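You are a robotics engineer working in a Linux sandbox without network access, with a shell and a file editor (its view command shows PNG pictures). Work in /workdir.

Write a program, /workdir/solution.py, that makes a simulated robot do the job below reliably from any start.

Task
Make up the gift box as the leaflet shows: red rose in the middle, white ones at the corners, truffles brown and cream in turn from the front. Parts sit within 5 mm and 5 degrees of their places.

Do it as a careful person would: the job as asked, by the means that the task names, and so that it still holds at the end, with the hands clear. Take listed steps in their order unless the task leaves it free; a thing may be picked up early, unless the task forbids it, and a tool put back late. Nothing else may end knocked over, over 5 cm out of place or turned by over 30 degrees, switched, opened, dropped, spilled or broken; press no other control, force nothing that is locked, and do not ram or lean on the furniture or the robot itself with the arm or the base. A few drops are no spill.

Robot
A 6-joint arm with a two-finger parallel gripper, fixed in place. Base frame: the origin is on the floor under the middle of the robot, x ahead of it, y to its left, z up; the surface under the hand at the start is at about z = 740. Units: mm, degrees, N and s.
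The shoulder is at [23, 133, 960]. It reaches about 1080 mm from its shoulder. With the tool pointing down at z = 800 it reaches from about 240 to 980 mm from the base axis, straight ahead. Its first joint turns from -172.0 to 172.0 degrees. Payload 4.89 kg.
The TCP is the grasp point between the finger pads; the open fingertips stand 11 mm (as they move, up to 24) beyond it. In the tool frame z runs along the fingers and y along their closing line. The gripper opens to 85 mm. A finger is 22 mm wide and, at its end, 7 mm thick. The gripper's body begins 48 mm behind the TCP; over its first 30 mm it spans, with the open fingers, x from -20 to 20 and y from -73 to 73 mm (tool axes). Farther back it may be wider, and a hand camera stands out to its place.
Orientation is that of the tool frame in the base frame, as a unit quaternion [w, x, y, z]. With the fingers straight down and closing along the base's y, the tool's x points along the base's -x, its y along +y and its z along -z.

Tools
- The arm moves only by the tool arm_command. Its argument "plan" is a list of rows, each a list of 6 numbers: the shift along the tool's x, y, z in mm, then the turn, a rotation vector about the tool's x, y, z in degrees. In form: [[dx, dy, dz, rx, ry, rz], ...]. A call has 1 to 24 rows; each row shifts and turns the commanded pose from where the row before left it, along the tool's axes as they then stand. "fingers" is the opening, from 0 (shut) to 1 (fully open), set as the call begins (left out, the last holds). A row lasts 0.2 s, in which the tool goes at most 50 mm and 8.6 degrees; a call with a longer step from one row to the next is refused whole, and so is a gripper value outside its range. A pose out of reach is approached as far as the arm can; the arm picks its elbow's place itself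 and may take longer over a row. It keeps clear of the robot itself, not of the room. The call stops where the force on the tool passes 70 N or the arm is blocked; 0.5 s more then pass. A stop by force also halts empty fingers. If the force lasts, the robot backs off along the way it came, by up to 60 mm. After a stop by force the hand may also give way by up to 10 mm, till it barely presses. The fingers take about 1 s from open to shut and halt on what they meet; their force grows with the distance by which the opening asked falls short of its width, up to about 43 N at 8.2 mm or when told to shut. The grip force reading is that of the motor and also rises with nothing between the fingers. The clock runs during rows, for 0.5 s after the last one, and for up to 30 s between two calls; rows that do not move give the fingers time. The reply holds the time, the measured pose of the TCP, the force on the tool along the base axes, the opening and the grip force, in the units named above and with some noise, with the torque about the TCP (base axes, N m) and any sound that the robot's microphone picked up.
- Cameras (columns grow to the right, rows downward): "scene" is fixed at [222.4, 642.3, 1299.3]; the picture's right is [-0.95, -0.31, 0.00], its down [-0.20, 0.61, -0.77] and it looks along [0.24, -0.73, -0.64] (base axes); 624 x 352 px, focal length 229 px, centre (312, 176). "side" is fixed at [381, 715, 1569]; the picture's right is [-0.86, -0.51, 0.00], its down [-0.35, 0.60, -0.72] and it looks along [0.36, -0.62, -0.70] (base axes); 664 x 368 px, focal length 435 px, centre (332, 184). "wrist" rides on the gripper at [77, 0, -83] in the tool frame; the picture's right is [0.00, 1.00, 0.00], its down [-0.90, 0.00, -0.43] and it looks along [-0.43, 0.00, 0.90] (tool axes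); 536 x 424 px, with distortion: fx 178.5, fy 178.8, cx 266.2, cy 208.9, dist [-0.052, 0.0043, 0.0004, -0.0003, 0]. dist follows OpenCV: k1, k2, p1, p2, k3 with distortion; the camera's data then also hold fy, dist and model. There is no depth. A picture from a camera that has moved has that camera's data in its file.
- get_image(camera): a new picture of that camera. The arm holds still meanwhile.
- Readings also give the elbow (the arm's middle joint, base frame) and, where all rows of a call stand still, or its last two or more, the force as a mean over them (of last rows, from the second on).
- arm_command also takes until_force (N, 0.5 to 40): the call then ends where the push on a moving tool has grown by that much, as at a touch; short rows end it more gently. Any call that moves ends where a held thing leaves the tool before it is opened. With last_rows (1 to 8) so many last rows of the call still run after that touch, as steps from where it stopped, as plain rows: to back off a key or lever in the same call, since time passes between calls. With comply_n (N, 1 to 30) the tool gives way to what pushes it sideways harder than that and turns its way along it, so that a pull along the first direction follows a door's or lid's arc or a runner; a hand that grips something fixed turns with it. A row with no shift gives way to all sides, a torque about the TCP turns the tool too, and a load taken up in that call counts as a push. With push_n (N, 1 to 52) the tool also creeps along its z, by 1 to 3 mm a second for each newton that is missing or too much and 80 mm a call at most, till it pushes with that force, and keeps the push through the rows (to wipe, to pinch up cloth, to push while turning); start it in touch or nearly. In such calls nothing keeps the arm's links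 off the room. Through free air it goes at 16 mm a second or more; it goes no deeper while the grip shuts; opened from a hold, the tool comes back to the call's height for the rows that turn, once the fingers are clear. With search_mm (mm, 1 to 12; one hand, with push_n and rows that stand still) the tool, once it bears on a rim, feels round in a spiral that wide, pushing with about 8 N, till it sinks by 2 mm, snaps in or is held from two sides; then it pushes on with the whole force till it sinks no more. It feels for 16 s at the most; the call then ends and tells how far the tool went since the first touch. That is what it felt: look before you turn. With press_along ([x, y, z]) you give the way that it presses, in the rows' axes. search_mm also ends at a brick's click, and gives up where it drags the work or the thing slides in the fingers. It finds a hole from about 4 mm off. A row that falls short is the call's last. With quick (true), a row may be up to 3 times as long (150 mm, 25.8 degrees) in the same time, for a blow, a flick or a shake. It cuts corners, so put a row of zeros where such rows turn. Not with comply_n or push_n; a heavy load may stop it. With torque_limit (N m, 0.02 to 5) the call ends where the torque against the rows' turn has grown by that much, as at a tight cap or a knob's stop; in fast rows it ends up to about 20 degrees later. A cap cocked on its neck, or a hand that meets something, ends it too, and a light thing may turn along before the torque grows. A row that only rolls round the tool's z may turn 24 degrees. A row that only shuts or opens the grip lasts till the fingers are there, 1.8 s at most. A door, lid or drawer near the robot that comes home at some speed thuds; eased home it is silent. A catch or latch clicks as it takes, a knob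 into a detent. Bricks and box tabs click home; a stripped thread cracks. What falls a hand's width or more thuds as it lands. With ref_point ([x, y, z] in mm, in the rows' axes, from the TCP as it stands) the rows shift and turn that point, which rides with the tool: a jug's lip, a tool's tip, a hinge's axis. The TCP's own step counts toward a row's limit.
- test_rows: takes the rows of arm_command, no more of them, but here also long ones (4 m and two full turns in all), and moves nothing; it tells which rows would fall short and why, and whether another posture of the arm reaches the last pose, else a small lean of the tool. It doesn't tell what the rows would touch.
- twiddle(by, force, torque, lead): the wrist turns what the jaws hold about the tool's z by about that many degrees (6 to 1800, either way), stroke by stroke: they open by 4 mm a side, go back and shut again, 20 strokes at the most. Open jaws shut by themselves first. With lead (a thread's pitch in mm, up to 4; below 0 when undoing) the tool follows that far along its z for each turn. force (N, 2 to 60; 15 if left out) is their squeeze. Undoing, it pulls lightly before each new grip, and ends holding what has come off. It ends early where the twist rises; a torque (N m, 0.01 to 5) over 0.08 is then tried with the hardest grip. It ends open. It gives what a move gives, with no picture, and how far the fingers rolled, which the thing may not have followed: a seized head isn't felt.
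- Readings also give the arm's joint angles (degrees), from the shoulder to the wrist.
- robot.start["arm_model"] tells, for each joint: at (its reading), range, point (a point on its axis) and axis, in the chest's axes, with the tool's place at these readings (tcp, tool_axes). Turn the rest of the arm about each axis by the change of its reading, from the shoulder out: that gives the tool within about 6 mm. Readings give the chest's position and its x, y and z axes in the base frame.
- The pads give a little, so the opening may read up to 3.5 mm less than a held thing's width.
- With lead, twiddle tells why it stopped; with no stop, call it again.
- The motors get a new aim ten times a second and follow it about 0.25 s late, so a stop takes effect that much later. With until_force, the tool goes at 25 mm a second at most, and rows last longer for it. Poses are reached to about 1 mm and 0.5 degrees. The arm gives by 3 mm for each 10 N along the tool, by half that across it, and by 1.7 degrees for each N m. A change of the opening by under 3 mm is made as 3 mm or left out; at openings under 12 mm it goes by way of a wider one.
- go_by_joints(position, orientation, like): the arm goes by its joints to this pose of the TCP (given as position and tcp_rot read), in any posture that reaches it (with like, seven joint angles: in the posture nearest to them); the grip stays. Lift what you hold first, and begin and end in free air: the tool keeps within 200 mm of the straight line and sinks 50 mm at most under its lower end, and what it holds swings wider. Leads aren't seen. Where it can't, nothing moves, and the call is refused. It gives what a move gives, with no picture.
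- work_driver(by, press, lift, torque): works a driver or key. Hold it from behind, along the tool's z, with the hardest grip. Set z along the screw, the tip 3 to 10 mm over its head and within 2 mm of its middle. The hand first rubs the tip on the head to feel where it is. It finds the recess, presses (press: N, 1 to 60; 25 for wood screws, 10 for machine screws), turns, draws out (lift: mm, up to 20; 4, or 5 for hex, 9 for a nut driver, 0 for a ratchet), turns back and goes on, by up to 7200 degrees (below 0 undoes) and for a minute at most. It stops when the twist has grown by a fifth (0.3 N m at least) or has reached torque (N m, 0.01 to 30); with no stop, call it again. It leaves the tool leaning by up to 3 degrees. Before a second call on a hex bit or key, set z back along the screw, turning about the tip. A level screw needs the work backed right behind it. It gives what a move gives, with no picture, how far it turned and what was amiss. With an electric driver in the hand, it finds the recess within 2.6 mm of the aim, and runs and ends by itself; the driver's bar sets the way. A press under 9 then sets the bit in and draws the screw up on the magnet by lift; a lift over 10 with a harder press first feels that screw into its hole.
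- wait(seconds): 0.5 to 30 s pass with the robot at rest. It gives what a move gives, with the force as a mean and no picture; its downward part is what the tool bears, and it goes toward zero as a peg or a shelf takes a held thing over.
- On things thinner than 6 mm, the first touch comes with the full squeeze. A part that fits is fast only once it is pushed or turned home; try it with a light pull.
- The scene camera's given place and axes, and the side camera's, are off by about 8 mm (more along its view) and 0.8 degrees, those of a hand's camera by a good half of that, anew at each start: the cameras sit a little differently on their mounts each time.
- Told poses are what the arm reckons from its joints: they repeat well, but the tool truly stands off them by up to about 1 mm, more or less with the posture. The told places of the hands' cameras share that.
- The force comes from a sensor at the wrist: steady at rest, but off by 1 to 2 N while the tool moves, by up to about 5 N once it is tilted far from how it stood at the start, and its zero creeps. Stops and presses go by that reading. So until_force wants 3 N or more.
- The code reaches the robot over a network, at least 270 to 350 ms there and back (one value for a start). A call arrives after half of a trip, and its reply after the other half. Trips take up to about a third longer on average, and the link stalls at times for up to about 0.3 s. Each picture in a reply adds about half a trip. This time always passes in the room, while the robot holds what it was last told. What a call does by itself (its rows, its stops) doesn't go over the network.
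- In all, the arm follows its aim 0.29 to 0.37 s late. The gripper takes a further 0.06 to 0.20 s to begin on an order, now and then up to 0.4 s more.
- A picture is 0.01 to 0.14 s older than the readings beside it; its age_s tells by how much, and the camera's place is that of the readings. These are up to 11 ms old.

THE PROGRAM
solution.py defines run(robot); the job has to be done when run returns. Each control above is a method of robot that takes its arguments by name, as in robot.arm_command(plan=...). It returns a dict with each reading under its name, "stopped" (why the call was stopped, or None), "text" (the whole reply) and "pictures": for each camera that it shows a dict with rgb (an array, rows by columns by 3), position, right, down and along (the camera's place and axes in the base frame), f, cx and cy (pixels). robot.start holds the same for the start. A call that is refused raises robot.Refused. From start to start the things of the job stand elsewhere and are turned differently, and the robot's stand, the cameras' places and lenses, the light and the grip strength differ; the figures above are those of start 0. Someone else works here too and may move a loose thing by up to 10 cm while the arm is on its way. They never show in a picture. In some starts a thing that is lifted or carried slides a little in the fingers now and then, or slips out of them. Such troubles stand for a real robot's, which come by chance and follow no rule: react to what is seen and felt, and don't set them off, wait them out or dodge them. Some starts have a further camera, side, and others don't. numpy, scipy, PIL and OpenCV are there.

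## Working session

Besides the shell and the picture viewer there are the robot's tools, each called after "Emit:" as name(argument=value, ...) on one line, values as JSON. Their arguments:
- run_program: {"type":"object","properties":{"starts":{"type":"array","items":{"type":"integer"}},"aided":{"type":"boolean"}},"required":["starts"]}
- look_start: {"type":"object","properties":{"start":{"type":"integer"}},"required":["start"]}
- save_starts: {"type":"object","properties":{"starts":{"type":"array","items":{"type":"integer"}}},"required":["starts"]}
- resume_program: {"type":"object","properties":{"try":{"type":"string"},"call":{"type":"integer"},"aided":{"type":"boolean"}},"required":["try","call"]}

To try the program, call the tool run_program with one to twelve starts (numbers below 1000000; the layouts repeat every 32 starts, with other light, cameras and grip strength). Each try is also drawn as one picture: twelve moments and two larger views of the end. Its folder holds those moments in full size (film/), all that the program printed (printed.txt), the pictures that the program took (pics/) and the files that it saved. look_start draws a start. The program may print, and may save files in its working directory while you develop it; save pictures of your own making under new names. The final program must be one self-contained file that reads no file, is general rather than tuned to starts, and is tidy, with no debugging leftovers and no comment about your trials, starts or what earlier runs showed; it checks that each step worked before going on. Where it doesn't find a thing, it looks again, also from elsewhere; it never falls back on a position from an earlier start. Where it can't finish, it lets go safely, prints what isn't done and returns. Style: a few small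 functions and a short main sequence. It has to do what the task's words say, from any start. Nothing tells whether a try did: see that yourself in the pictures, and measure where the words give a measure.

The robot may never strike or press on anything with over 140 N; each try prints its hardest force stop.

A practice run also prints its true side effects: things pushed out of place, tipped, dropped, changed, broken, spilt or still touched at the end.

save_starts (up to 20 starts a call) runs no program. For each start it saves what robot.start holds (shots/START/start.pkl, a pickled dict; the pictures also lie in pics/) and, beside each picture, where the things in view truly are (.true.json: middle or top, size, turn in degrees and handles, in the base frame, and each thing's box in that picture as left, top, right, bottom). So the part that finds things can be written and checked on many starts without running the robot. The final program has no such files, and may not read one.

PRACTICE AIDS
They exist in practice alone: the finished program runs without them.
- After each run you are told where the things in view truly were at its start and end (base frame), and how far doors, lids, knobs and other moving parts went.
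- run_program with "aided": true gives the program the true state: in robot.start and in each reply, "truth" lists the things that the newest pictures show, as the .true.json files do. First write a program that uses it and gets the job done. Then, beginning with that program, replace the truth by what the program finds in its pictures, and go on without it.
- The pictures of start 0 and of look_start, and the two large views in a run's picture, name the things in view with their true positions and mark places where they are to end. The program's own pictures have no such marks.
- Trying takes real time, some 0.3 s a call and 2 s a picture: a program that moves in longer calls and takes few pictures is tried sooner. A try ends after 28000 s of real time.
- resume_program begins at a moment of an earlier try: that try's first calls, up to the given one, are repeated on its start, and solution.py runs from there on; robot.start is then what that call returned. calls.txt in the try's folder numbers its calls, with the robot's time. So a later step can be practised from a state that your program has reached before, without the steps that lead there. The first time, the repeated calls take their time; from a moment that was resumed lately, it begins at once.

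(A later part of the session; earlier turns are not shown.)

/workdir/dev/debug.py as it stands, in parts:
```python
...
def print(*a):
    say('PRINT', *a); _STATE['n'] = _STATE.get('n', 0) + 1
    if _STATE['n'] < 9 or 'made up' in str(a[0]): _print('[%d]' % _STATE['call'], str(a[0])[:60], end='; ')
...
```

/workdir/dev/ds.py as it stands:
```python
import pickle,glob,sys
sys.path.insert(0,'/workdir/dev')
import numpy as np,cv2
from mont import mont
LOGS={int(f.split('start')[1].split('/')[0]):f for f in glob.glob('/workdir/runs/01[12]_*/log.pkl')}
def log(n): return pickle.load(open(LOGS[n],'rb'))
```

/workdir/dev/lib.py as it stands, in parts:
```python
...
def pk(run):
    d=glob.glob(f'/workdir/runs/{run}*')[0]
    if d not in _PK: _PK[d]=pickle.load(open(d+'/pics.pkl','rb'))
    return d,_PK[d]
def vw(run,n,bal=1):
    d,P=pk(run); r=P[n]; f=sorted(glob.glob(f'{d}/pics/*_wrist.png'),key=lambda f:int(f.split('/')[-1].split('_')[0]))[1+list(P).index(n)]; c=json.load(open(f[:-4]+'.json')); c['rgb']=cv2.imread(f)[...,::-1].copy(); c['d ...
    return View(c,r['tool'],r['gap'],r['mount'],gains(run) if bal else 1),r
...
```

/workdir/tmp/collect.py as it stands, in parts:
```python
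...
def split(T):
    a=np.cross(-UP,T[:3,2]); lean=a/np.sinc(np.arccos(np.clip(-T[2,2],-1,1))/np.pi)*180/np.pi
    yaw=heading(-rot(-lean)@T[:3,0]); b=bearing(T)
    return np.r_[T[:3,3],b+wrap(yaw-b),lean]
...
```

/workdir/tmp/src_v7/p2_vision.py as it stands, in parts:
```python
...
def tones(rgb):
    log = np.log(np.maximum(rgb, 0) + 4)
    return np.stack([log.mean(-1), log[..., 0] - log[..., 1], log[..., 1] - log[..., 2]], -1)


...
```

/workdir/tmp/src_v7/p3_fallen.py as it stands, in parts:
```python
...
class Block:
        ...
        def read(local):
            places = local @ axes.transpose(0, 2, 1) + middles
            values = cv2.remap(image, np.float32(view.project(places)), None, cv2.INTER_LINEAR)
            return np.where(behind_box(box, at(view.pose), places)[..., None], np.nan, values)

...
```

```bash
cd /workdir && cat src/p7_job.py; cat build.sh; cat dev/debug.py; cat dev/ed.py dev/lib.py
```

```text
# ---------------------------------------------------------------- the job

class Job:
    def __init__(self, robot):
        self.arm = Arm(robot)
        self.bench = Bench(self.arm)
        self.todo = leaflet()
        self.origin = None      # the hand's pose as it took the held part
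        self.misses = []        # where the hand failed to get hold of a part

    @property
    def parts(self):
        return [step.part for step in self.todo]

    def setback(self, pose):
        """The cost of trying again where the hand has failed."""
        return 8 * sum(norm(at(pose) - place) < 20 for place in self.misses)

    def plan_grip(self, step, sighting):
        """The hand's best pose on a part: clear of other things, upright and with little left to turn."""
        part, obstacles, plans = step.part, self.bench.obstacles(but=sighting.pose), []
        for turn in (0, 180) if part.shape.period < 360 else (0,):
            pose = sighting.pose @ flat(yaw=turn)
            for rank, grip in enumerate(part.grips):
                upright = pose @ part.grasp(grip)
                goal = shifted(leaned(shifted(upright, UP * 45)), -UP * 45)
                lean = norm(coordinates(goal)[4:])
                twists = np.array([twist(goal), twist(self.bench.place(step) @ part.grasp(grip))])
                if reachable(goal) and lean <= (15 if isinstance(part.shape, Head) else 2) and max(abs(twists)) < 165:
                    room = min(clearance(goal, part.opening, obstacles), 12)
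                    cost = rank + lean - room + np.ptp(twists) / 60 + self.setback(goal)
                    plans.append((cost, len(plans), goal, pose))
        return min(plans)[2:] if plans else (None, None)

    def hemmed_in(self, sighting, goal):
        """Whether the fingers lack room beside a foam bar. The more often they have failed, the more they need."""
        room = min(clearance(goal, BAR.opening, self.bench.obstacles(but=sighting.pose)), 12)
        return sighting.shape is FOAM and room < self.setback(goal) / 2 - 2

    def pull(self, part, pose, distance=70, spread=30):
        """Draws a part nearer, or aside where there's more room, with the fingertips of the leaning hand."""
        arm, top = self.arm, carry(pose, UP * part.shape.top)
        away = hard_way(hand(top + UP * 65, 0))
        outline, others = carry(pose, part.shape.points) - top, self.bench.obstacles(but=pose) - top
        ways = (-distance * unit(away + turn) for turn in sorted(np.linspace(-spread, spread, 9), key=abs))
        way = max(ways, key=lambda way: min(cdist((outline + way)[:, :2], others[:, :2]).min(), 22))
        far_edge = (outline @ unit(away))[abs(outline @ unit(away + 90)) < 8].max()

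        def tips(reach, lean, height):
            axes = hand(top, heading(top) + 150, -lean * unit(away + 90))[:3, :3]
            return frame(top + reach * unit(away) + UP * height - fingertip(0) * axes[:, 2], axes)

        for reach in [far_edge + 14] * int(far_edge < distance - 25) + [20, 10, 0, -10, -20]:
            for lean in range(30, 56, 4):
                if reachable(tips(reach, lean, 26)) and reachable(tips(reach, lean, -12)):
                    arm.grip(0)
                    arm.travel(tips(reach - 40, lean, 80))
                    arm.go(tips(reach, lean, 26))
                    height = arm.lower(tips(reach, lean, -12), step=2, force=3) - 13.5
                    arm.go(tips(reach, lean, height), shifted(tips(reach, lean, height), way), step=10)
                    return arm.go(shifted(tips(reach - 30, lean, 80), way))
        raise Trouble(f'the {part.name} lies out of reach')

    def take(self, step):
        arm, bench, part = self.arm, self.bench, step.part
        for _ in range(7):
            sighting = bench.locate(part, self.parts)
            goal, pose = self.plan_grip(step, sighting)
            if goal is None and part.block:
                self.pull(part, sighting.pose)
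            elif goal is not None and self.hemmed_in(sighting, goal):
                self.pull(part, sighting.pose, 35, 110)
            else:
                break
        sighting.failures += 1
        if goal is None:
            raise Trouble(f'the {part.name} stays out of reach')
        on_part = inv(pose) @ goal
        arm.grip(part.opening)
        arm.travel(shifted(goal, UP * 45))
        pose, support = sighting.shape.fit(arm.look(), pose)
        if support < .55:
            raise Trouble(f'the {part.name} is no longer there')
        if arm.enter(pose @ on_part, part.depth) > 4 or not arm.seize(part.closing_for(arm.strength), part.width):
            self.misses.append(at(goal))
            arm.release(part.opening - arm.gap)
            raise Trouble(f'the grip missed the {part.name}')
        bench.loose.remove(sighting)
        bench.note_beside(sighting, self.parts)
        arm.load, self.origin = inv(on_part), pose @ on_part
        arm.rise(part.lift - part.foot if part.block else 45, step=15)

    def see_stem(self):
        """Updates a rose's pose in the hand from where its stem ends, seen against the bright stand."""
        arm, views = self.arm, []
        for height in (70, 125, 180):
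            arm.travel(leaned(shifted(self.origin, UP * height)))
            views.append(arm.look())
            tip = stem_end(views[-2:], flat(z=arm.load[2, 3])) if len(views) > 1 else None
            if tip is not None:
                arm.load = frame(tip, Rotation.align_vectors(-tip, arm.load[:3, 2])[0].as_matrix() @ arm.load[:3, :3])
                return
        raise Trouble("the rose's stem is not in sight")

    def hover(self, step):
        """Brings the held part over its place and looks at that. Tells whether it's still under the part."""
        arm, bench, part = self.arm, self.bench, step.part
        place = bench.place(step)
        for lift in (part.lift, part.lift + 110):
            goal = shifted(place, UP * (TABLE + lift - place[2, 3])) @ inv(arm.load)
            arm.travel(leaned(goal), cruise=goal[2, 3])
            view = arm.look()
            view.cover(part.shape.corners(view.tool @ arm.load))
            if bench.see_box(view):
                if step.base and step.base.part is not LINER:
                    bench.see_built(view, step.base)
                return apart(at(place), at(bench.place(step))) < 15
        raise Trouble('the box is not where it was')

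    def put(self, step):
        arm, part = self.arm, step.part
        for shift in ((0, 0), (.5, .5), (-.5, -.5), (1, -1), (-1, 1)):
            if isinstance(part.shape, Head):
                self.see_stem()
            if not (self.hover(step) or self.hover(step)):
                raise Trouble('the box keeps moving')
            place = self.bench.place(step)
            goal = place @ flat(*shift, part.drop or -2) @ inv(arm.load)
            if step.way:
                way = [place @ inv(step.place) @ pose @ inv(arm.load) for pose in step.way]
                arm.go(way[0], step=10)
                arm.settle(way[0])
                if not arm.move(*way[1:], goal, step=2.5, until_force=8):
                    arm.rise(45, step=10)
                    break
                return arm.release(part.release)
            arm.go(shifted(goal, UP * min(arm.pose[2, 3] - goal[2, 3], part.sink + 70)), step=20)
            if arm.enter(goal, part.sink + 2) < part.short:
                return arm.release(part.release)
            arm.rise(20, step=10)
        raise Trouble(f'the {part.name} does not go in')

    def straighten(self, step):
        """Stands up the card, which has play in its slot: takes hold of it, lifts it a little and sets it down."""
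        arm, part = self.arm, step.part
        goal = self.bench.place(step) @ part.grasp(part.grips[0])
        arm.grip(part.opening)
        arm.travel(shifted(goal, UP * 45))
        if arm.enter(goal, part.depth) < 4 and arm.seize(part.closing, part.width):
            arm.rise(2.5, step=1)
            arm.lower(shifted(goal, -2 * UP), step=1, force=3)
        arm.release(part.release)

    def put_back(self, part):
        self.arm.travel(shifted(self.origin, UP * 60))
        self.arm.enter(self.origin, 45)
        self.arm.release(part.release)

    def stands_ready(self, step, middle):
        """Whether a fallen part stands so that it can be taken as usual. If so, it counts as loose again."""
        bench, part, pose = self.bench, step.part, middle @ inv(step.part.block.middle)
        shape, foot = (part.shape, part.foot) if bench.on_table(pose) else (part.boxed, FLOOR)
        level = abs(middle[2, 0]) < .07 and middle[2, 2] > .96 and abs(pose[2, 3] - TABLE - foot) < 7
        if not level or not (bench.on_table(pose) or part is DIVIDER and apart(at(pose), at(bench.box)) < 25):
            return False
        sighting = Sighting(shape, flat(*at(middle)[:2], TABLE + foot, yaw_of(pose)), 1, failures=-2)
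        bench.loose.append(sighting)
        if bench.confirm(sighting):
            goal = self.plan_grip(step, sighting)[0]
            if goal is None or clearance(goal, part.opening, bench.obstacles(but=sighting.pose)) > 3:
                return True
            bench.loose.remove(sighting)
        return False

    def lift(self, part, middle):
        """Picks a fallen part up however it lies, by a hold that hasn't failed before."""
        arm, steps = self.arm, np.arange(-160, 161, 8)
        if part is DIVIDER and abs(middle[2, 2]) < .2:      # a board that seems nearly flat is pinched as if it were
            middle = middle @ frame(axes=rot(X * np.degrees(np.arctan(middle[2, 2] / middle[2, 1]))))
        ground = flat(*at(middle)[:2], TABLE - 10 + FLOOR * (not self.bench.on_table(middle)))
        obstacles = np.vstack([self.bench.obstacles(), carry(ground, list(product(steps, steps, [0])))])

        def cost(hold):
            pose = middle @ hold.start
            return hold.cost + effort(pose, hold.opening, obstacles) + self.setback(pose)

        hold = min(part.holds(), key=cost)
        if cost(hold) == np.inf:
            return self.pull(part, middle @ inv(part.block.middle))
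        goal = middle @ hold.start
        arm.grip(hold.opening)
        arm.travel(goal @ flat(z=-45))
        if part is INSERT:      # its wells leave the fingers little play
            pose, support = part.shape.fit(arm.look(), middle @ inv(part.block.middle), LOOSE)
            goal = pose @ part.block.middle @ hold.start if support > .6 else goal
            arm.go(goal @ flat(z=-30), step=10)
        if not arm.move(goal, step=3, until_force=4):
            arm.go(arm.pose @ flat(z=min(fingertip(hold.opening) - fingertip(hold.width) + 1.5, -1)))
        left = (inv(arm.pose) @ goal)[2, 3]
        if left > 14 or not arm.seize(max(hold.width - 10, 0), hold.width):
            self.misses.append(at(goal))
            arm.release(hold.opening - arm.gap)
            raise Trouble(f'the grip missed the fallen {part.name}')
        arm.load = flat(z=left) @ inv(part.block.middle @ hold.end)
        arm.rise(60, step=10)

    def set_down(self, part):
        """Sets a held part down upright, or so that it comes a step nearer to that. Gives the spot.

        A block held by its top and bottom is tipped over. A board held by its edges is laid across a corner of the
        box, where the fingers get at its faces.
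        """
        arm, bench, block = self.arm, self.bench, part.block
        on_block = inv(arm.load @ block.middle)
        roll = 90 * round(np.degrees(np.arctan2(on_block[1, 2], -on_block[2, 2])) / 90)
        if part is not DIVIDER:
            roll -= np.clip(roll, -55, 55)
            places = [bench.last[TRAY] @ flat(yaw=yaw) for yaw in (0, 90, 180, 270)]
        else:
            place = flat(-94, 57, BOX.top, 45) if roll % 180 else flat(z=FLOOR)
            places = [bench.box @ place @ flat(yaw=yaw) for yaw in (0, 180)]
        turned, obstacles = frame(axes=rot(-X * roll)), bench.obstacles()
        turned[2, 3] = -carry(turned, block.corners)[:, 2].min()
        goal = min((place @ turned @ on_block for place in places), key=lambda p: effort(p, arm.gap + 10, obstacles))
        arm.travel(leaned(shifted(goal, UP * 65)))
        arm.lower(shifted(goal, -UP * 15), step=3, force=3)
        spot = at(arm.pose @ inv(on_block))
        arm.release(10)
        return spot

    def inspect(self, step):
        """Checks from above that a part sits in its place. The card's top only stands out from the front."""
        bench, part = self.bench, step.part
        for height in (200, 250):
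            view = self.arm.look_at(carry(bench.place(step), [-135 * (part is CARD), 0, part.shape.top]), height)
            if bench.see_box(view) and part is CARD:
                bench.see_built(view, step.base, LYING)
            pose, support = part.boxed.fit(view, bench.place(step), LOOSE, (6, 4, 2.5, 1.5), least=.2)
            if support > .55 and bench.accept(step, pose):
                if part is not LINER:
                    bench.see_built(view, step, LYING)
                return True
        return False

    def retrieve(self, step, middle):
        """Gives None if a part that has gone astray stands ready to be taken, else lifts it and gives its spot."""
        if self.stands_ready(step, middle):
            return None
        self.lift(step.part, middle)
        return at(middle)

    def install(self, step):
        """Puts one part in its place, and gets it back where it goes astray. Tells whether it's seen to sit there."""
        arm, part, spot, placed = self.arm, step.part, None, False
        for attempt in range(24 if part.block else 12):
            try:
                if arm.load is not None and part.block:
                    spot = self.set_down(part)
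                elif spot is None:
                    if arm.load is None:
                        self.take(step)
                    self.put(step)
                    spot, placed = at(self.bench.place(step)), True
                elif apart(spot, at(self.bench.place(step))) < 25 and self.inspect(step):
                    return True
                elif part.block:
                    middle = self.bench.hunt(part, spot)
                    if part.block.topsy and self.bench.accept(step, middle @ inv(part.block.middle)):
                        return True
                    spot = self.retrieve(step, middle)
                elif placed and part is CARD and attempt < 10:
                    self.straighten(step)
                elif placed:
                    return False
                else:
                    spot = None
            except Trouble as trouble:
                print(f'{part.name}: {trouble}')
                spot = getattr(trouble, 'spot', spot)
        raise Trouble(f'the {part.name} could not be put in its place')

    def let_go(self):
        """Puts down whatever the hand still holds, and takes the hand clear."""
        try:
            if self.arm.load is not None:
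                part = self.todo[0].part
                self.set_down(part) if part.block else self.put_back(part)
            self.arm.rise(100)
        except Trouble as trouble:
            print(f'While letting go, {trouble}.')


def run(robot):
    job, unsure = Job(robot), []
    try:
        job.bench.calibrate()
        job.bench.survey(job.parts)
        while job.todo:
            if not job.install(job.todo[0]):
                unsure.append(job.todo[0].part.name)
            job.todo.pop(0)
    except (Trouble, robot.Refused) as trouble:
        print(f'Stopped, because {trouble}. Not done:', ', '.join(part.name for part in job.parts))
    job.let_go()
    if unsure:
        print('Put in, but not seen to sit right:', ', '.join(unsure))
    elif not job.todo:
        print('The gift box is made up.')
#!/bin/bash
# build.sh final | build.sh [python statements]   (RES(run, call) resumes from a saved state)
cd /workdir; cat src/p[0-9]_*.py > solution.py
if [ "$1" != final ]; then cat dev/debug.py >> solution.py
python3 - "$@" <<'P'
import sys,glob,pickle,re
for a in sys.argv[1:]:
    m=re.match(r'RES\((\S+),(\d+)\)',a)
    if m:
        S=pickle.load(open(glob.glob(f'runs/{m[1]}*')[0]+'/states.pkl','rb')); a='_RESUME = %r'%S[int(m[2])]
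    open('solution.py','a').write(a+'\n')
P
fi
python3 -c "import solution" && wc -l solution.py; rm -rf __pycache__ log.txt


# ================= development logging
import pickle, time, traceback
np.set_printoptions(precision=1, suppress=True, linewidth=200)
_LOG = open('log.txt', 'w'); _PICS = {}; _STATE = dict(call=0, truth=None, t=0)
def say(*a):
    _LOG.write('[%d %.0fs] ' % (_STATE['call'], _STATE['t']) + ' '.join(str(x) for x in a) + '\n'); _LOG.flush()
def _p(T):
    if T is None: return 'None'
    tilt = np.degrees(np.arccos(min(1, abs(T[2, 2]))))
    return '(%.1f %.1f %.1f y%.1f%s)' % (*T[:3, 3], yaw_of(T), ' t%.1f' % tilt if tilt > .3 else '')
class _Robot:
    def __init__(s, r): s.r = r; s.start = r.start; s.Refused = r.Refused
    def arm_command(s, **k):
        _STATE['call'] += 1; r = s.r.arm_command(**k); _STATE['t'] = r['time']
        if r['stopped'] or 'sound' in r['text'] or 'thud' in r['text']: say('   STOP', (r['stopped'] or '')[:60], r['text'][r['text'].find('sound'):][:60] if 'sound' in r['text'] else '', r['position'], r['wrist_force'], r['moment'], r['finger_gap'])
        if 'fingers' in k: say('   grip %.1f -> %.1f f%.1f F%s' % (k['fingers'] * 85, r['finger_gap'], r['grasp_force'], r['wrist_force']))
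        return r
    def get_image(s, **k):
        _STATE['call'] += 1; r = s.r.get_image(**k); _STATE['truth'] = r.get('truth'); return r
_print = print
def print(*a):
    say('PRINT', *a); _STATE['n'] = _STATE.get('n', 0) + 1
    if _STATE['n'] < 9 or 'made up' in str(a[0]): _print('[%d]' % _STATE['call'], str(a[0])[:60], end='; ')
_look = Arm.look
def _lk(s):
    v = _look(s); j = _STATE['job']
    _PICS[_STATE['call']] = dict(gains=s.gains, tool=s.pose, gap=s.gap, mount=s.mount, truth=_STATE['truth'], box=j.bench.box, held=s.load,
                                 built=[(k.part.name, p) for k, p in j.bench.built.items()])
    return v
Arm.look = _lk
def _fmt(x):
    if isinstance(x, np.ndarray) and x.shape == (4, 4): return _p(x)
    if isinstance(x, (tuple, list)): return '[' + ' '.join(_fmt(y) for y in x[:3]) + ']'
    if isinstance(x, Shape): return x.colour
    if isinstance(x, Part): return x.name
    if isinstance(x, Step): return x.part.name
    if isinstance(x, Sighting): return x.shape.colour + _p(x.pose) + '%.2f' % x.support
    if isinstance(x, (float, np.floating)): return '%.2f' % x
    if isinstance(x, View): return 'v'
    return str(x)
def _wrap(cls, name, extra=None, pre=False):
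    if not hasattr(cls, name): return
    f = getattr(cls, name)
    def g(s, *a, **k):
        if pre: say(name.upper(), *map(_fmt, a))
        r = f(s, *a, **k)
        if not pre or extra: say(' ', name, *map(_fmt, a), '->', _fmt(r), extra(s, *a) if extra else '')
        return r
    setattr(cls, name, g)
def _wrapfit(cls):
    f = cls.fit; depth = [0]
    def g(s, view, pose, *a, **k):
        r = f(s, view, pose, *a, **k)
        if not _STATE.get('searching') and not (s is BOX and a and a[0] is KNOWN): say('    fit', s.colour, 'by', _p(inv(pose) @ r[0]), '%.2f' % r[1])
        return r
    cls.fit = g
    h = cls.search
    def k(s, *a, **kw):
        _STATE['searching'] = 1; r = h(s, *a, **kw); _STATE['searching'] = 0
        if a[2] < 290: say('    search', s.colour, _fmt(r))
        return r
    cls.search = k
_wrapfit(Shape); _wrapfit(Head); _wrapfit(Strip)
_wrap(Bench, 'find_box', lambda s: _p(s.box)); _wrap(Bench, 'calibrate', lambda s: _p(s.box) + str(at(s.arm.mount)) + str(rotvec(s.arm.mount[:3, :3])))
_wrap(Bench, 'survey', lambda s, *a: ' '.join(_fmt(x) for x in s.loose))
_wrap(Bench, 'see_built', lambda s, v, st, *a: _p(s.built.get(st)))
_wrap(Job, 'plan_grip'); _wrap(Job, 'see_stem', lambda s, *a: str(at(s.arm.load)))
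_wrap(Arm, 'enter'); 
for _n in ('install', 'pull', 'put', 'inspect', 'put_back', 'lift', 'set_down', 'straighten'): _wrap(Job, _n, pre=True)
_tv = Arm.travel
def _travel(s, goal, *a, **k):
    if norm(coordinates(goal)[4:]) > 20: say('   lean goal', _p(goal), 'tw %.0f' % twist(goal))
    return _tv(s, goal, *a, **k)
Arm.travel = _travel
_wrap(Bench, 'hunt', lambda s, p, *a: _tr(p)); _wrap(Job, 'stands_ready')
_ins = Job.install
_SHAPES = [BOX, PLATE] + [p.shape for p in (DIVIDER, LINER, BAR, INSERT, CARD, BROWN, CREAM, RED, WHITE, PINK)]
_SAVED = {}; _RESUME = None
def _dump(s):
    b = s.bench
    _SAVED[_STATE['call']] = pickle.dumps(dict(strength=s.arm.strength, gains=s.arm.gains, n=len(s.todo), mount=s.arm.mount, offsets=s.arm.offsets, box=b.box, home=b.home, built={s._all.index(k): p for k, p in b.built.items()},
        loose=[(_SHAPES.index(x.shape), x.pose, x.support) for x in b.loose], last={_SHAPES.index(k): p for k, p in b.last.items() if k in _SHAPES}))
    pickle.dump(_SAVED, open('states.pkl', 'wb'))
def _restore(s):
    r = pickle.loads(_RESUME); b = s.bench; s.arm.mount, s.arm.offsets, b.box, b.home = r['mount'], r['offsets'], r['box'], r['home']
    s.arm.gains = r.get('gains', np.ones(3)); s.arm.strength = r.get('strength', 35); s.arm.read(s.arm.robot.start); b.built = {s._all[i]: p for i, p in r['built'].items()}; b.loose = [Sighting(_SHAPES[i], p, q) for i, p, q in r['loose']]
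    b.last = {_SHAPES[i]: p for i, p in r.get('last', {}).items()}
    s.todo[:] = s._all[len(s._all) - r['n']:]
    b.calibrate = lambda: None; sv = b.survey
    def once(*a): b.survey = sv
    b.survey = once
def _inst(s, step):
    _dump(s)
    if len(s._all) - len(s.todo) >= _LAST: raise Trouble('dev stop')
    try: return _ins(s, step)
    except Trouble as t:
        if step.part.block: raise
        print('SKIP', t)
        if s.arm.load is not None: raise
Job.install = _inst
_init = Job.__init__
def _in(s, r):
    _STATE['job'] = s; _init(s, r); s._all = list(s.todo)
    if _RESUME: _restore(s)
_LAST = 99
Job.__init__ = _in
_run = run
def run(robot):
    t = time.time()
    try: _run(_Robot(robot))
    except Exception: say(traceback.format_exc()); _print(traceback.format_exc()[-300:])
    pickle.dump(_PICS, open('pics.pkl', 'wb')); say('END real %.0f s' % (time.time() - t))
def _tr(part):
    return [(np.round(t['centre']).tolist(), t['tilt']) for t in _STATE['truth'] or [] if part.name.split()[-1] in t['name']]
def _truth(name, p):
    return min([t for t in _STATE['truth'] if name in t['name']], key=lambda t: norm(np.array(t['centre']) - p))
def edit(f,*pairs):
    s=open(f).read()
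    for a,b in zip(pairs[::2],pairs[1::2]):
        assert s.count(a)==1,(s.count(a),a)
        s=s.replace(a,b)
    open(f,'w').write(s)
def between(f,a,b,new):
    s=open(f).read(); i=s.index(a); j=s.index(b,i+1) if b else len(s); open(f,'w').write(s[:i]+new+s[j:])
import sys,glob,pickle,time
sys.path.insert(0,'/workdir/dev')
for f in sorted(glob.glob('/workdir/src/p[0-9]_*.py')): exec(compile(open(f).read(),f,'exec'))
from ds import LOGS,log,mont
np.set_printoptions(precision=2,suppress=True,linewidth=160)
def tpose(t): return flat(*t['centre'][:2],t['foot_top_z'][0],t['yaw'])
def draw(view,shape,pose,im=None,s=2,col=(0,255,255)):
    if im is None: im=cv2.resize(view.rgb[...,::-1].clip(0,255).astype(np.uint8),None,fx=s,fy=s,interpolation=cv2.INTER_CUBIC)
    if shape is None: return im
    t=Trace(view,shape,pose,1.5); P=carry(pose,t.points); ok=(abs(t.misfit(pose))<1)&(t.strength>.5)
    for u,o,se in zip(view.project(P),ok,t.seen): cv2.circle(im,tuple(((u+.5)*s-.5).round().astype(int)),1,col if o else (0,0,255) if se else (255,0,0),-1)
    return im
import json
def old(run,pic,gap=30):
    f=glob.glob(f'/workdir/runs/{run}_*/pics/{pic:03d}_wrist.png')[0]; c=json.load(open(f[:-4]+'.json')); c['rgb']=cv2.imread(f)[...,::-1].copy(); c['dist']=np.array(c['dist'])
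    v=View(c,np.eye(4),gap,nudge(np.load('/workdir/tmp/m0.npy')))
    C=frame([77,0,-83],np.array([[0,1,0],[-.903,0,-.43],[-.43,0,.903]]).T); v.tool=v.told@inv(C); return v
def rect(v,plane,r,g=.2,grid=10,crop=None):
    rgb,_=v.top_view(plane,r,g); im=np.ascontiguousarray(rgb[::-1,:,::-1].clip(0,255).astype(np.uint8)); c=im.shape[0]//2
    for x in range(-200,201,grid):
        for y in range(-200,201,grid): cv2.drawMarker(im,(int(round(c+x/g)),int(round(c-y/g))),(0,0,255) if x==0 or y==0 else (255,0,0),0,4)
    return im if crop is None else im[c-int(crop/g):c+int(crop/g)]
_PK={}
def pk(run):
    d=glob.glob(f'/workdir/runs/{run}*')[0]
    if d not in _PK: _PK[d]=pickle.load(open(d+'/pics.pkl','rb'))
    return d,_PK[d]
def vw(run,n,bal=1):
    d,P=pk(run); r=P[n]; f=sorted(glob.glob(f'{d}/pics/*_wrist.png'),key=lambda f:int(f.split('/')[-1].split('_')[0]))[1+list(P).index(n)]; c=json.load(open(f[:-4]+'.json')); c['rgb']=cv2.imread(f)[...,::-1].copy(); c['dist']=np.array(c['dist'])
    return View(c,r['tool'],r['gap'],r['mount'],gains(run) if bal else 1),r
_G={}
def gains(run):
    d,P=pk(run)
    if d not in _G:
        ks=sorted(P); _G[d]=P[ks[-1]].get('gains')
        if _G[d] is None:
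            box=P[ks[10]]['box']; T=[]
            for n in ks[1:7]:
                v,r=vw(run,n,0); v.pose=v.told@P[ks[10]]['mount']; T.append(v.pixels(v.project(carry(box,BOX.patches))))
            _G[d]=(PAINT/np.median(np.vstack(T),axis=0))**1.2
    return _G[d]
```

```bash
cd /workdir && cat tmp/s9.py; ls runs | tail -30; grep -n "see_stem\|PUT\|enter\|STOP" runs/054_start301/log.txt | sed -n 40,90p | cut -c1-170
```

```text
exec(open('dev/lib.py').read())
S=pickle.load(open('tmp/stems.pkl','rb'))
xs=ys=np.arange(-80,81)*.5
lines = np.array([tip + (tip - head) * xs / 60 for tip in np.arange(-26, 26.1, .5) for head in range(-12, 13)])
free = (xs > -12) & (xs < 24)
def end(stem,th=.35,back=4):
    ridge = ndimage.uniform_filter1d(stem - ndimage.grey_opening(stem, size=(41, 1)), 7, axis=0)
    along = ridge[np.searchsorted(ys[:-1], lines - .25), range(len(xs))] * free
    sums = np.cumsum(along - th * along.max() * free, axis=1)
    line, e = np.unravel_index(sums.argmax(), sums.shape)
    return np.array([xs[e-back],lines[line,e-back],sums.max()])
M={'lin':lambda rgb:np.clip(np.minimum(rgb@[0,1,-1.39],rgb@[-1.4,1.4,0]),0,None),
   'rel':lambda rgb:np.clip(np.minimum(rgb@[0,1,-1.39],rgb@[-1.4,1.4,0]),0,None)/(rgb[...,1]+30)*110,
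   'rel2':lambda rgb:np.clip(np.minimum(rgb@[0,1,-1.39],rgb@[-2,2,0]),0,None)/(rgb[...,1]+30)*110}
if __name__=='__main__':
  for k,f in M.items():
    for j,nm in((3,'hover'),(4,'stand')):
        E=np.array([end(f(s[j])) for s in S]); D=E[:,:2]-np.array([s[2][:2] for s in S])
        print(k,nm,'dx',np.percentile(D[:,0],[1,10,50,90,99]).round(1),'dy',np.percentile(D[:,1],[1,10,50,90,99]).round(1),'score',np.percentile(E[:,2],[0,1,10,50]).round())
        if k=='rel2' and j==3: bad=np.argsort(-norm(D,axis=1))[:10]; EE=E
  ims=[]
  for i in bad:
    s=S[i]; im=np.ascontiguousarray(np.vstack([s[3][...,::-1],np.dstack([M['rel2'](s[3])*5]*3)]).clip(0,255).astype(np.uint8))
    for j in (0,161):
        cv2.drawMarker(im,(int(80+2*s[2][0]),int(80+2*s[2][1])+j),(255,0,0),0,5); cv2.drawMarker(im,(int(80+2*EE[i,0]),int(80+2*EE[i,1])+j),(0,0,255),0,5)
    ims.append(im)
  cv2.imwrite('tmp/v.png',np.hstack(ims)); print([S[i][:2] for i in bad])
050_start271
050_start284
051_start271
052_start271
053_start285
053_start286
053_start287
053_start288
053_start289
053_start290
053_start291
053_start292
053_start293
053_start294
053_start295
053_start296
054_start297
054_start298
054_start299
054_start300
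054_start301
054_start302
054_start303
054_start304
054_start305
054_start306
054_start307
054_start308
055_start301
056_start301
235:[315 716s]   enter (658.8 170.9 832.3 y166.2) 28 -> 0.95 
237:[317 720s] PUT white rose
238:[321 723s]   see_stem -> None [-0.5 -5.5 87.3]
242:[329 742s]    STOP stopped in row 22: the force on the tool changed by as much   [786.3, 32.2, 839.5] [0.3, 0.8, 0.7] [-0.11, -0.06, -0.01] 34.8
243:[329 742s]   enter (788.4 30.8 836.5 y144.8 t3.6) 47 -> 3.17 
255:[343 767s]   enter (723.4 249.0 832.3 y-129.1) 28 -> -0.35 
257:[345 770s] PUT white rose
258:[349 774s]   see_stem -> None [-3.   3.9 87.3]
262:[357 790s]    STOP stopped in row 6: the force on the tool changed by as much a  [793.1, -79.6, 880.0] [0.2, -0.2, 0.2] [-0.04, 0.05, 0.03] 34.5
263:[357 790s]   enter (794.2 -81.1 836.5 y144.8 t3.2) 47 -> 43.72 
264:[362 798s]   see_stem -> None [-3.  15.4 87.3]
268:[370 819s]   enter (794.8 -80.7 837.7 y144.5 t10.2) 47 -> -0.15 
280:[384 844s]   enter (714.7 326.3 832.3 y91.5) 28 -> 0.87 
282:[386 847s]    STOP stopped in row 3: the held thing left the tool; the commande  [714.1, 327.8, 877.4] [0.3, 0.3, -0.2] [-0.02, 0.04, 0.0] 31.2
289:[395 865s]   enter (793.7 260.9 832.3 y151.0) 28 -> 0.27 
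291:[397 869s] PUT white rose
292:[401 872s]   see_stem -> None [-3.5  1.6 87.3]
296:[409 892s]    STOP stopped in row 22: the force on the tool changed by as much   [677.8, 24.9, 839.0] [0.7, 0.4, 0.4] [-0.05, 0.05, 0.0] 34.8
297:[409 892s]   enter (678.2 23.9 836.4 y145.4 t2.5) 47 -> 2.78 
310:[431 942s]   enter (717.7 324.3 832.3 y92.5) 28 -> -0.04 
312:[433 945s] PUT white rose
313:[437 948s]   see_stem -> None [ 3.  -6.3 87.3]
317:[442 962s]    STOP stopped in row 5: the force on the tool changed by as much a  [681.4, -86.0, 881.8] [-0.2, 1.1, 0.2] [-0.11, -0.04, 0.0] 34.5
318:[442 962s]   enter (681.5 -87.6 836.6 y145.3 t4.6) 47 -> 45.37 
319:[447 969s]   see_stem -> None [  2.  -13.3  87.3]
323:[455 987s]    STOP stopped in row 7: the force on the tool changed by as much a  [682.0, -85.2, 880.7] [1.1, 1.1, -0.8] [-0.12, 0.14, 0.0] 34.5
324:[455 987s]   enter (682.7 -87.7 837.4 y145.2 t8.8) 47 -> 43.52 
325:[460 994s]   see_stem -> None [ -0.5 -13.9  87.3]
329:[468 1012s]    STOP stopped in row 6: the force on the tool changed by as much a  [680.7, -87.1, 880.0] [0.0, 1.4, -1.3] [-0.13, -0.07, -0.02] 34.5
330:[468 1012s]   enter (681.2 -88.3 837.4 y145.2 t9.1) 47 -> 42.75 
331:[473 1019s]   see_stem -> None [ -2.  -13.6  87.3]
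335:[479 1036s]    STOP stopped in row 6: the force on the tool changed by as much a  [681.3, -88.1, 880.3] [0.2, 0.6, -0.6] [-0.05, 0.0, -0.01] 34.5
336:[479 1036s]   enter (682.3 -89.5 837.4 y145.2 t8.9) 47 -> 43.08 
337:[484 1043s]   see_stem -> None [ -3.  -13.4  87.3]
341:[492 1060s]    STOP stopped in row 5: the force on the tool changed by as much a  [682.0, -85.6, 881.6] [0.8, 0.7, -0.1] [-0.06, 0.09, 0.02] 33.6
342:[492 1060s]   enter (682.1 -87.0 837.4 y145.2 t9.0) 47 -> 44.37 
344:[493 1062s] PUT white rose
345:[497 1068s]   see_stem -> None [ -5.  -24.8  87.3]
349:[505 1085s]    STOP stopped in row 7: the force on the tool changed by as much a  [681.2, -86.4, 879.9] [0.7, 1.1, -0.2] [-0.09, 0.05, 0.01] 32.7
350:[505 1085s]   enter (681.7 -88.6 839.9 y145.5 t16.2) 47 -> 40.16 
352:[512 1095s] PUT white rose
354:[518 1101s] PUT white rose
356:[524 1107s] PUT white rose
358:[530 1113s] PUT white rose
359:[536 1119s]   see_stem -> None [ -8.  -24.1  87.3]
363:[544 1137s]    STOP stopped in row 8: the force on the tool changed by as much a  [681.9, -87.1, 879.6] [0.6, 1.5, 0.4] [-0.13, 0.11, 0.01] 32.7
364:[544 1137s]   enter (681.9 -88.5 839.9 y145.4 t16.2) 47 -> 39.83 
365:[549 1144s]   see_stem -> None [ -5.  -24.8  87.3]
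369:[557 1162s]    STOP stopped in row 8: the force on the tool changed by as much a  [682.4, -87.0, 879.2] [1.0, 1.8, -0.2] [-0.17, 0.1, 0.0] 32.4
370:[557 1162s]   enter (682.7 -88.7 839.9 y145.5 t16.2) 47 -> 39.46 
371:[562 1170s]   see_stem -> None [ -6.5 -24.5  87.3]
```

```bash
cd /workdir && python3 tmp/s9.py; cat > tmp/b1.py <<'E'
exec(open('dev/lib.py').read())
import os
out=[]
for d in sorted(glob.glob('runs/0[45]*_start*')):
    run=d.split('/')[1]
    if not os.path.exists(d+'/pics.pkl'): continue
    try:
        _,P=pk(run); ks=sorted(P)
        if len(ks)<12 or ks[0]>5: continue
        g=P[ks[-1]].get('gains')
        if g is None: continue
        paint=PAINT/g**(1/1.2); out.append(tones(paint))
    except Exception as e: print(run,e)
out=np.array(out); print(len(out)); print(np.percentile(out,[0,1,10,50,90,99,100],axis=0))
E
python3 tmp/b1.py
```

```text
lin hover dx [-2.9 -1.5  0.   1.5  3.4] dy [-6.2 -1.  -0.2  0.7  4.2] score [111. 158. 206. 305.]
lin stand dx [-8.5 -5.  -2.2 -1.  -0.5] dy [-1.  -0.6 -0.   0.5  1.3] score [  0.   9.  44. 169.]
rel hover dx [-3.  -1.5  0.   1.5  3. ] dy [-6.1 -0.9 -0.   0.8  4.2] score [116. 140. 208. 300.]
rel stand dx [-8.4 -4.5 -2.  -1.  -0.5] dy [-1.  -0.5  0.   0.6  1.2] score [  0.  10.  48. 161.]
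rel2 hover dx [-3.  -1.5 -0.5  1.   3. ] dy [-6.1 -0.9 -0.   0.8  4.2] score [116. 141. 215. 318.]
rel2 stand dx [-8.4 -4.5 -2.  -1.   0. ] dy [-1.  -0.5  0.   0.6  1.2] score [  0.  15.  68. 226.]
[('049_start206', 342), ('054_start306', 391), ('050_start210', 418), ('050_start258', 448), ('054_start306', 404), ('053_start293', 359), ('054_start301', 484), ('053_start291', 415), ('054_start306', 353), ('049_start211', 413)]
56
[[ 5.24 -0.04 -0.  ]
 [ 5.25 -0.04  0.  ]
 [ 5.31 -0.02  0.01]
 [ 5.4   0.    0.04]
 [ 5.47  0.03  0.07]
 [ 5.55  0.06  0.11]
 [ 5.55  0.08  0.12]]
```

```bash
cd /workdir && ls runs/054_start297/pics | head -30; cat runs/054_start297/log.txt | head -20; python3 - <<'E'
exec(open('dev/lib.py').read())
d,P=pk('054_start297'); ks=sorted(P); print(ks)
ims=[vw('054_start297',n,0)[0].rgb[...,::-1].clip(0,255).astype(np.uint8) for n in ks[:3]]
cv2.imwrite('tmp/v.png',np.hstack(ims))
E
```

```text
000_scene.json
000_scene.png
000_side.json
000_side.png
000_wrist.json
000_wrist.png
002_wrist.json
002_wrist.png
005_wrist.json
005_wrist.png
008_wrist.json
008_wrist.png
011_wrist.json
011_wrist.png
015_wrist.json
015_wrist.png
018_wrist.json
018_wrist.png
021_wrist.json
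021_wrist.png
024_wrist.json
024_wrist.png
028_wrist.json
028_wrist.png
[20 75s] PRINT Stopped, because the box is not in sight. Not done: divider, liner, foam bar, foam bar, foam bar, insert, brown truffle, cream truffle, brown truffle, cream truffle, card, red rose, white rose, white rose, white rose, white rose, pink rose, pink rose, pink rose, pink rose
[21 81s] END real 155 s
[2, 4, 6, 8, 11, 13, 15, 17, 20]
```

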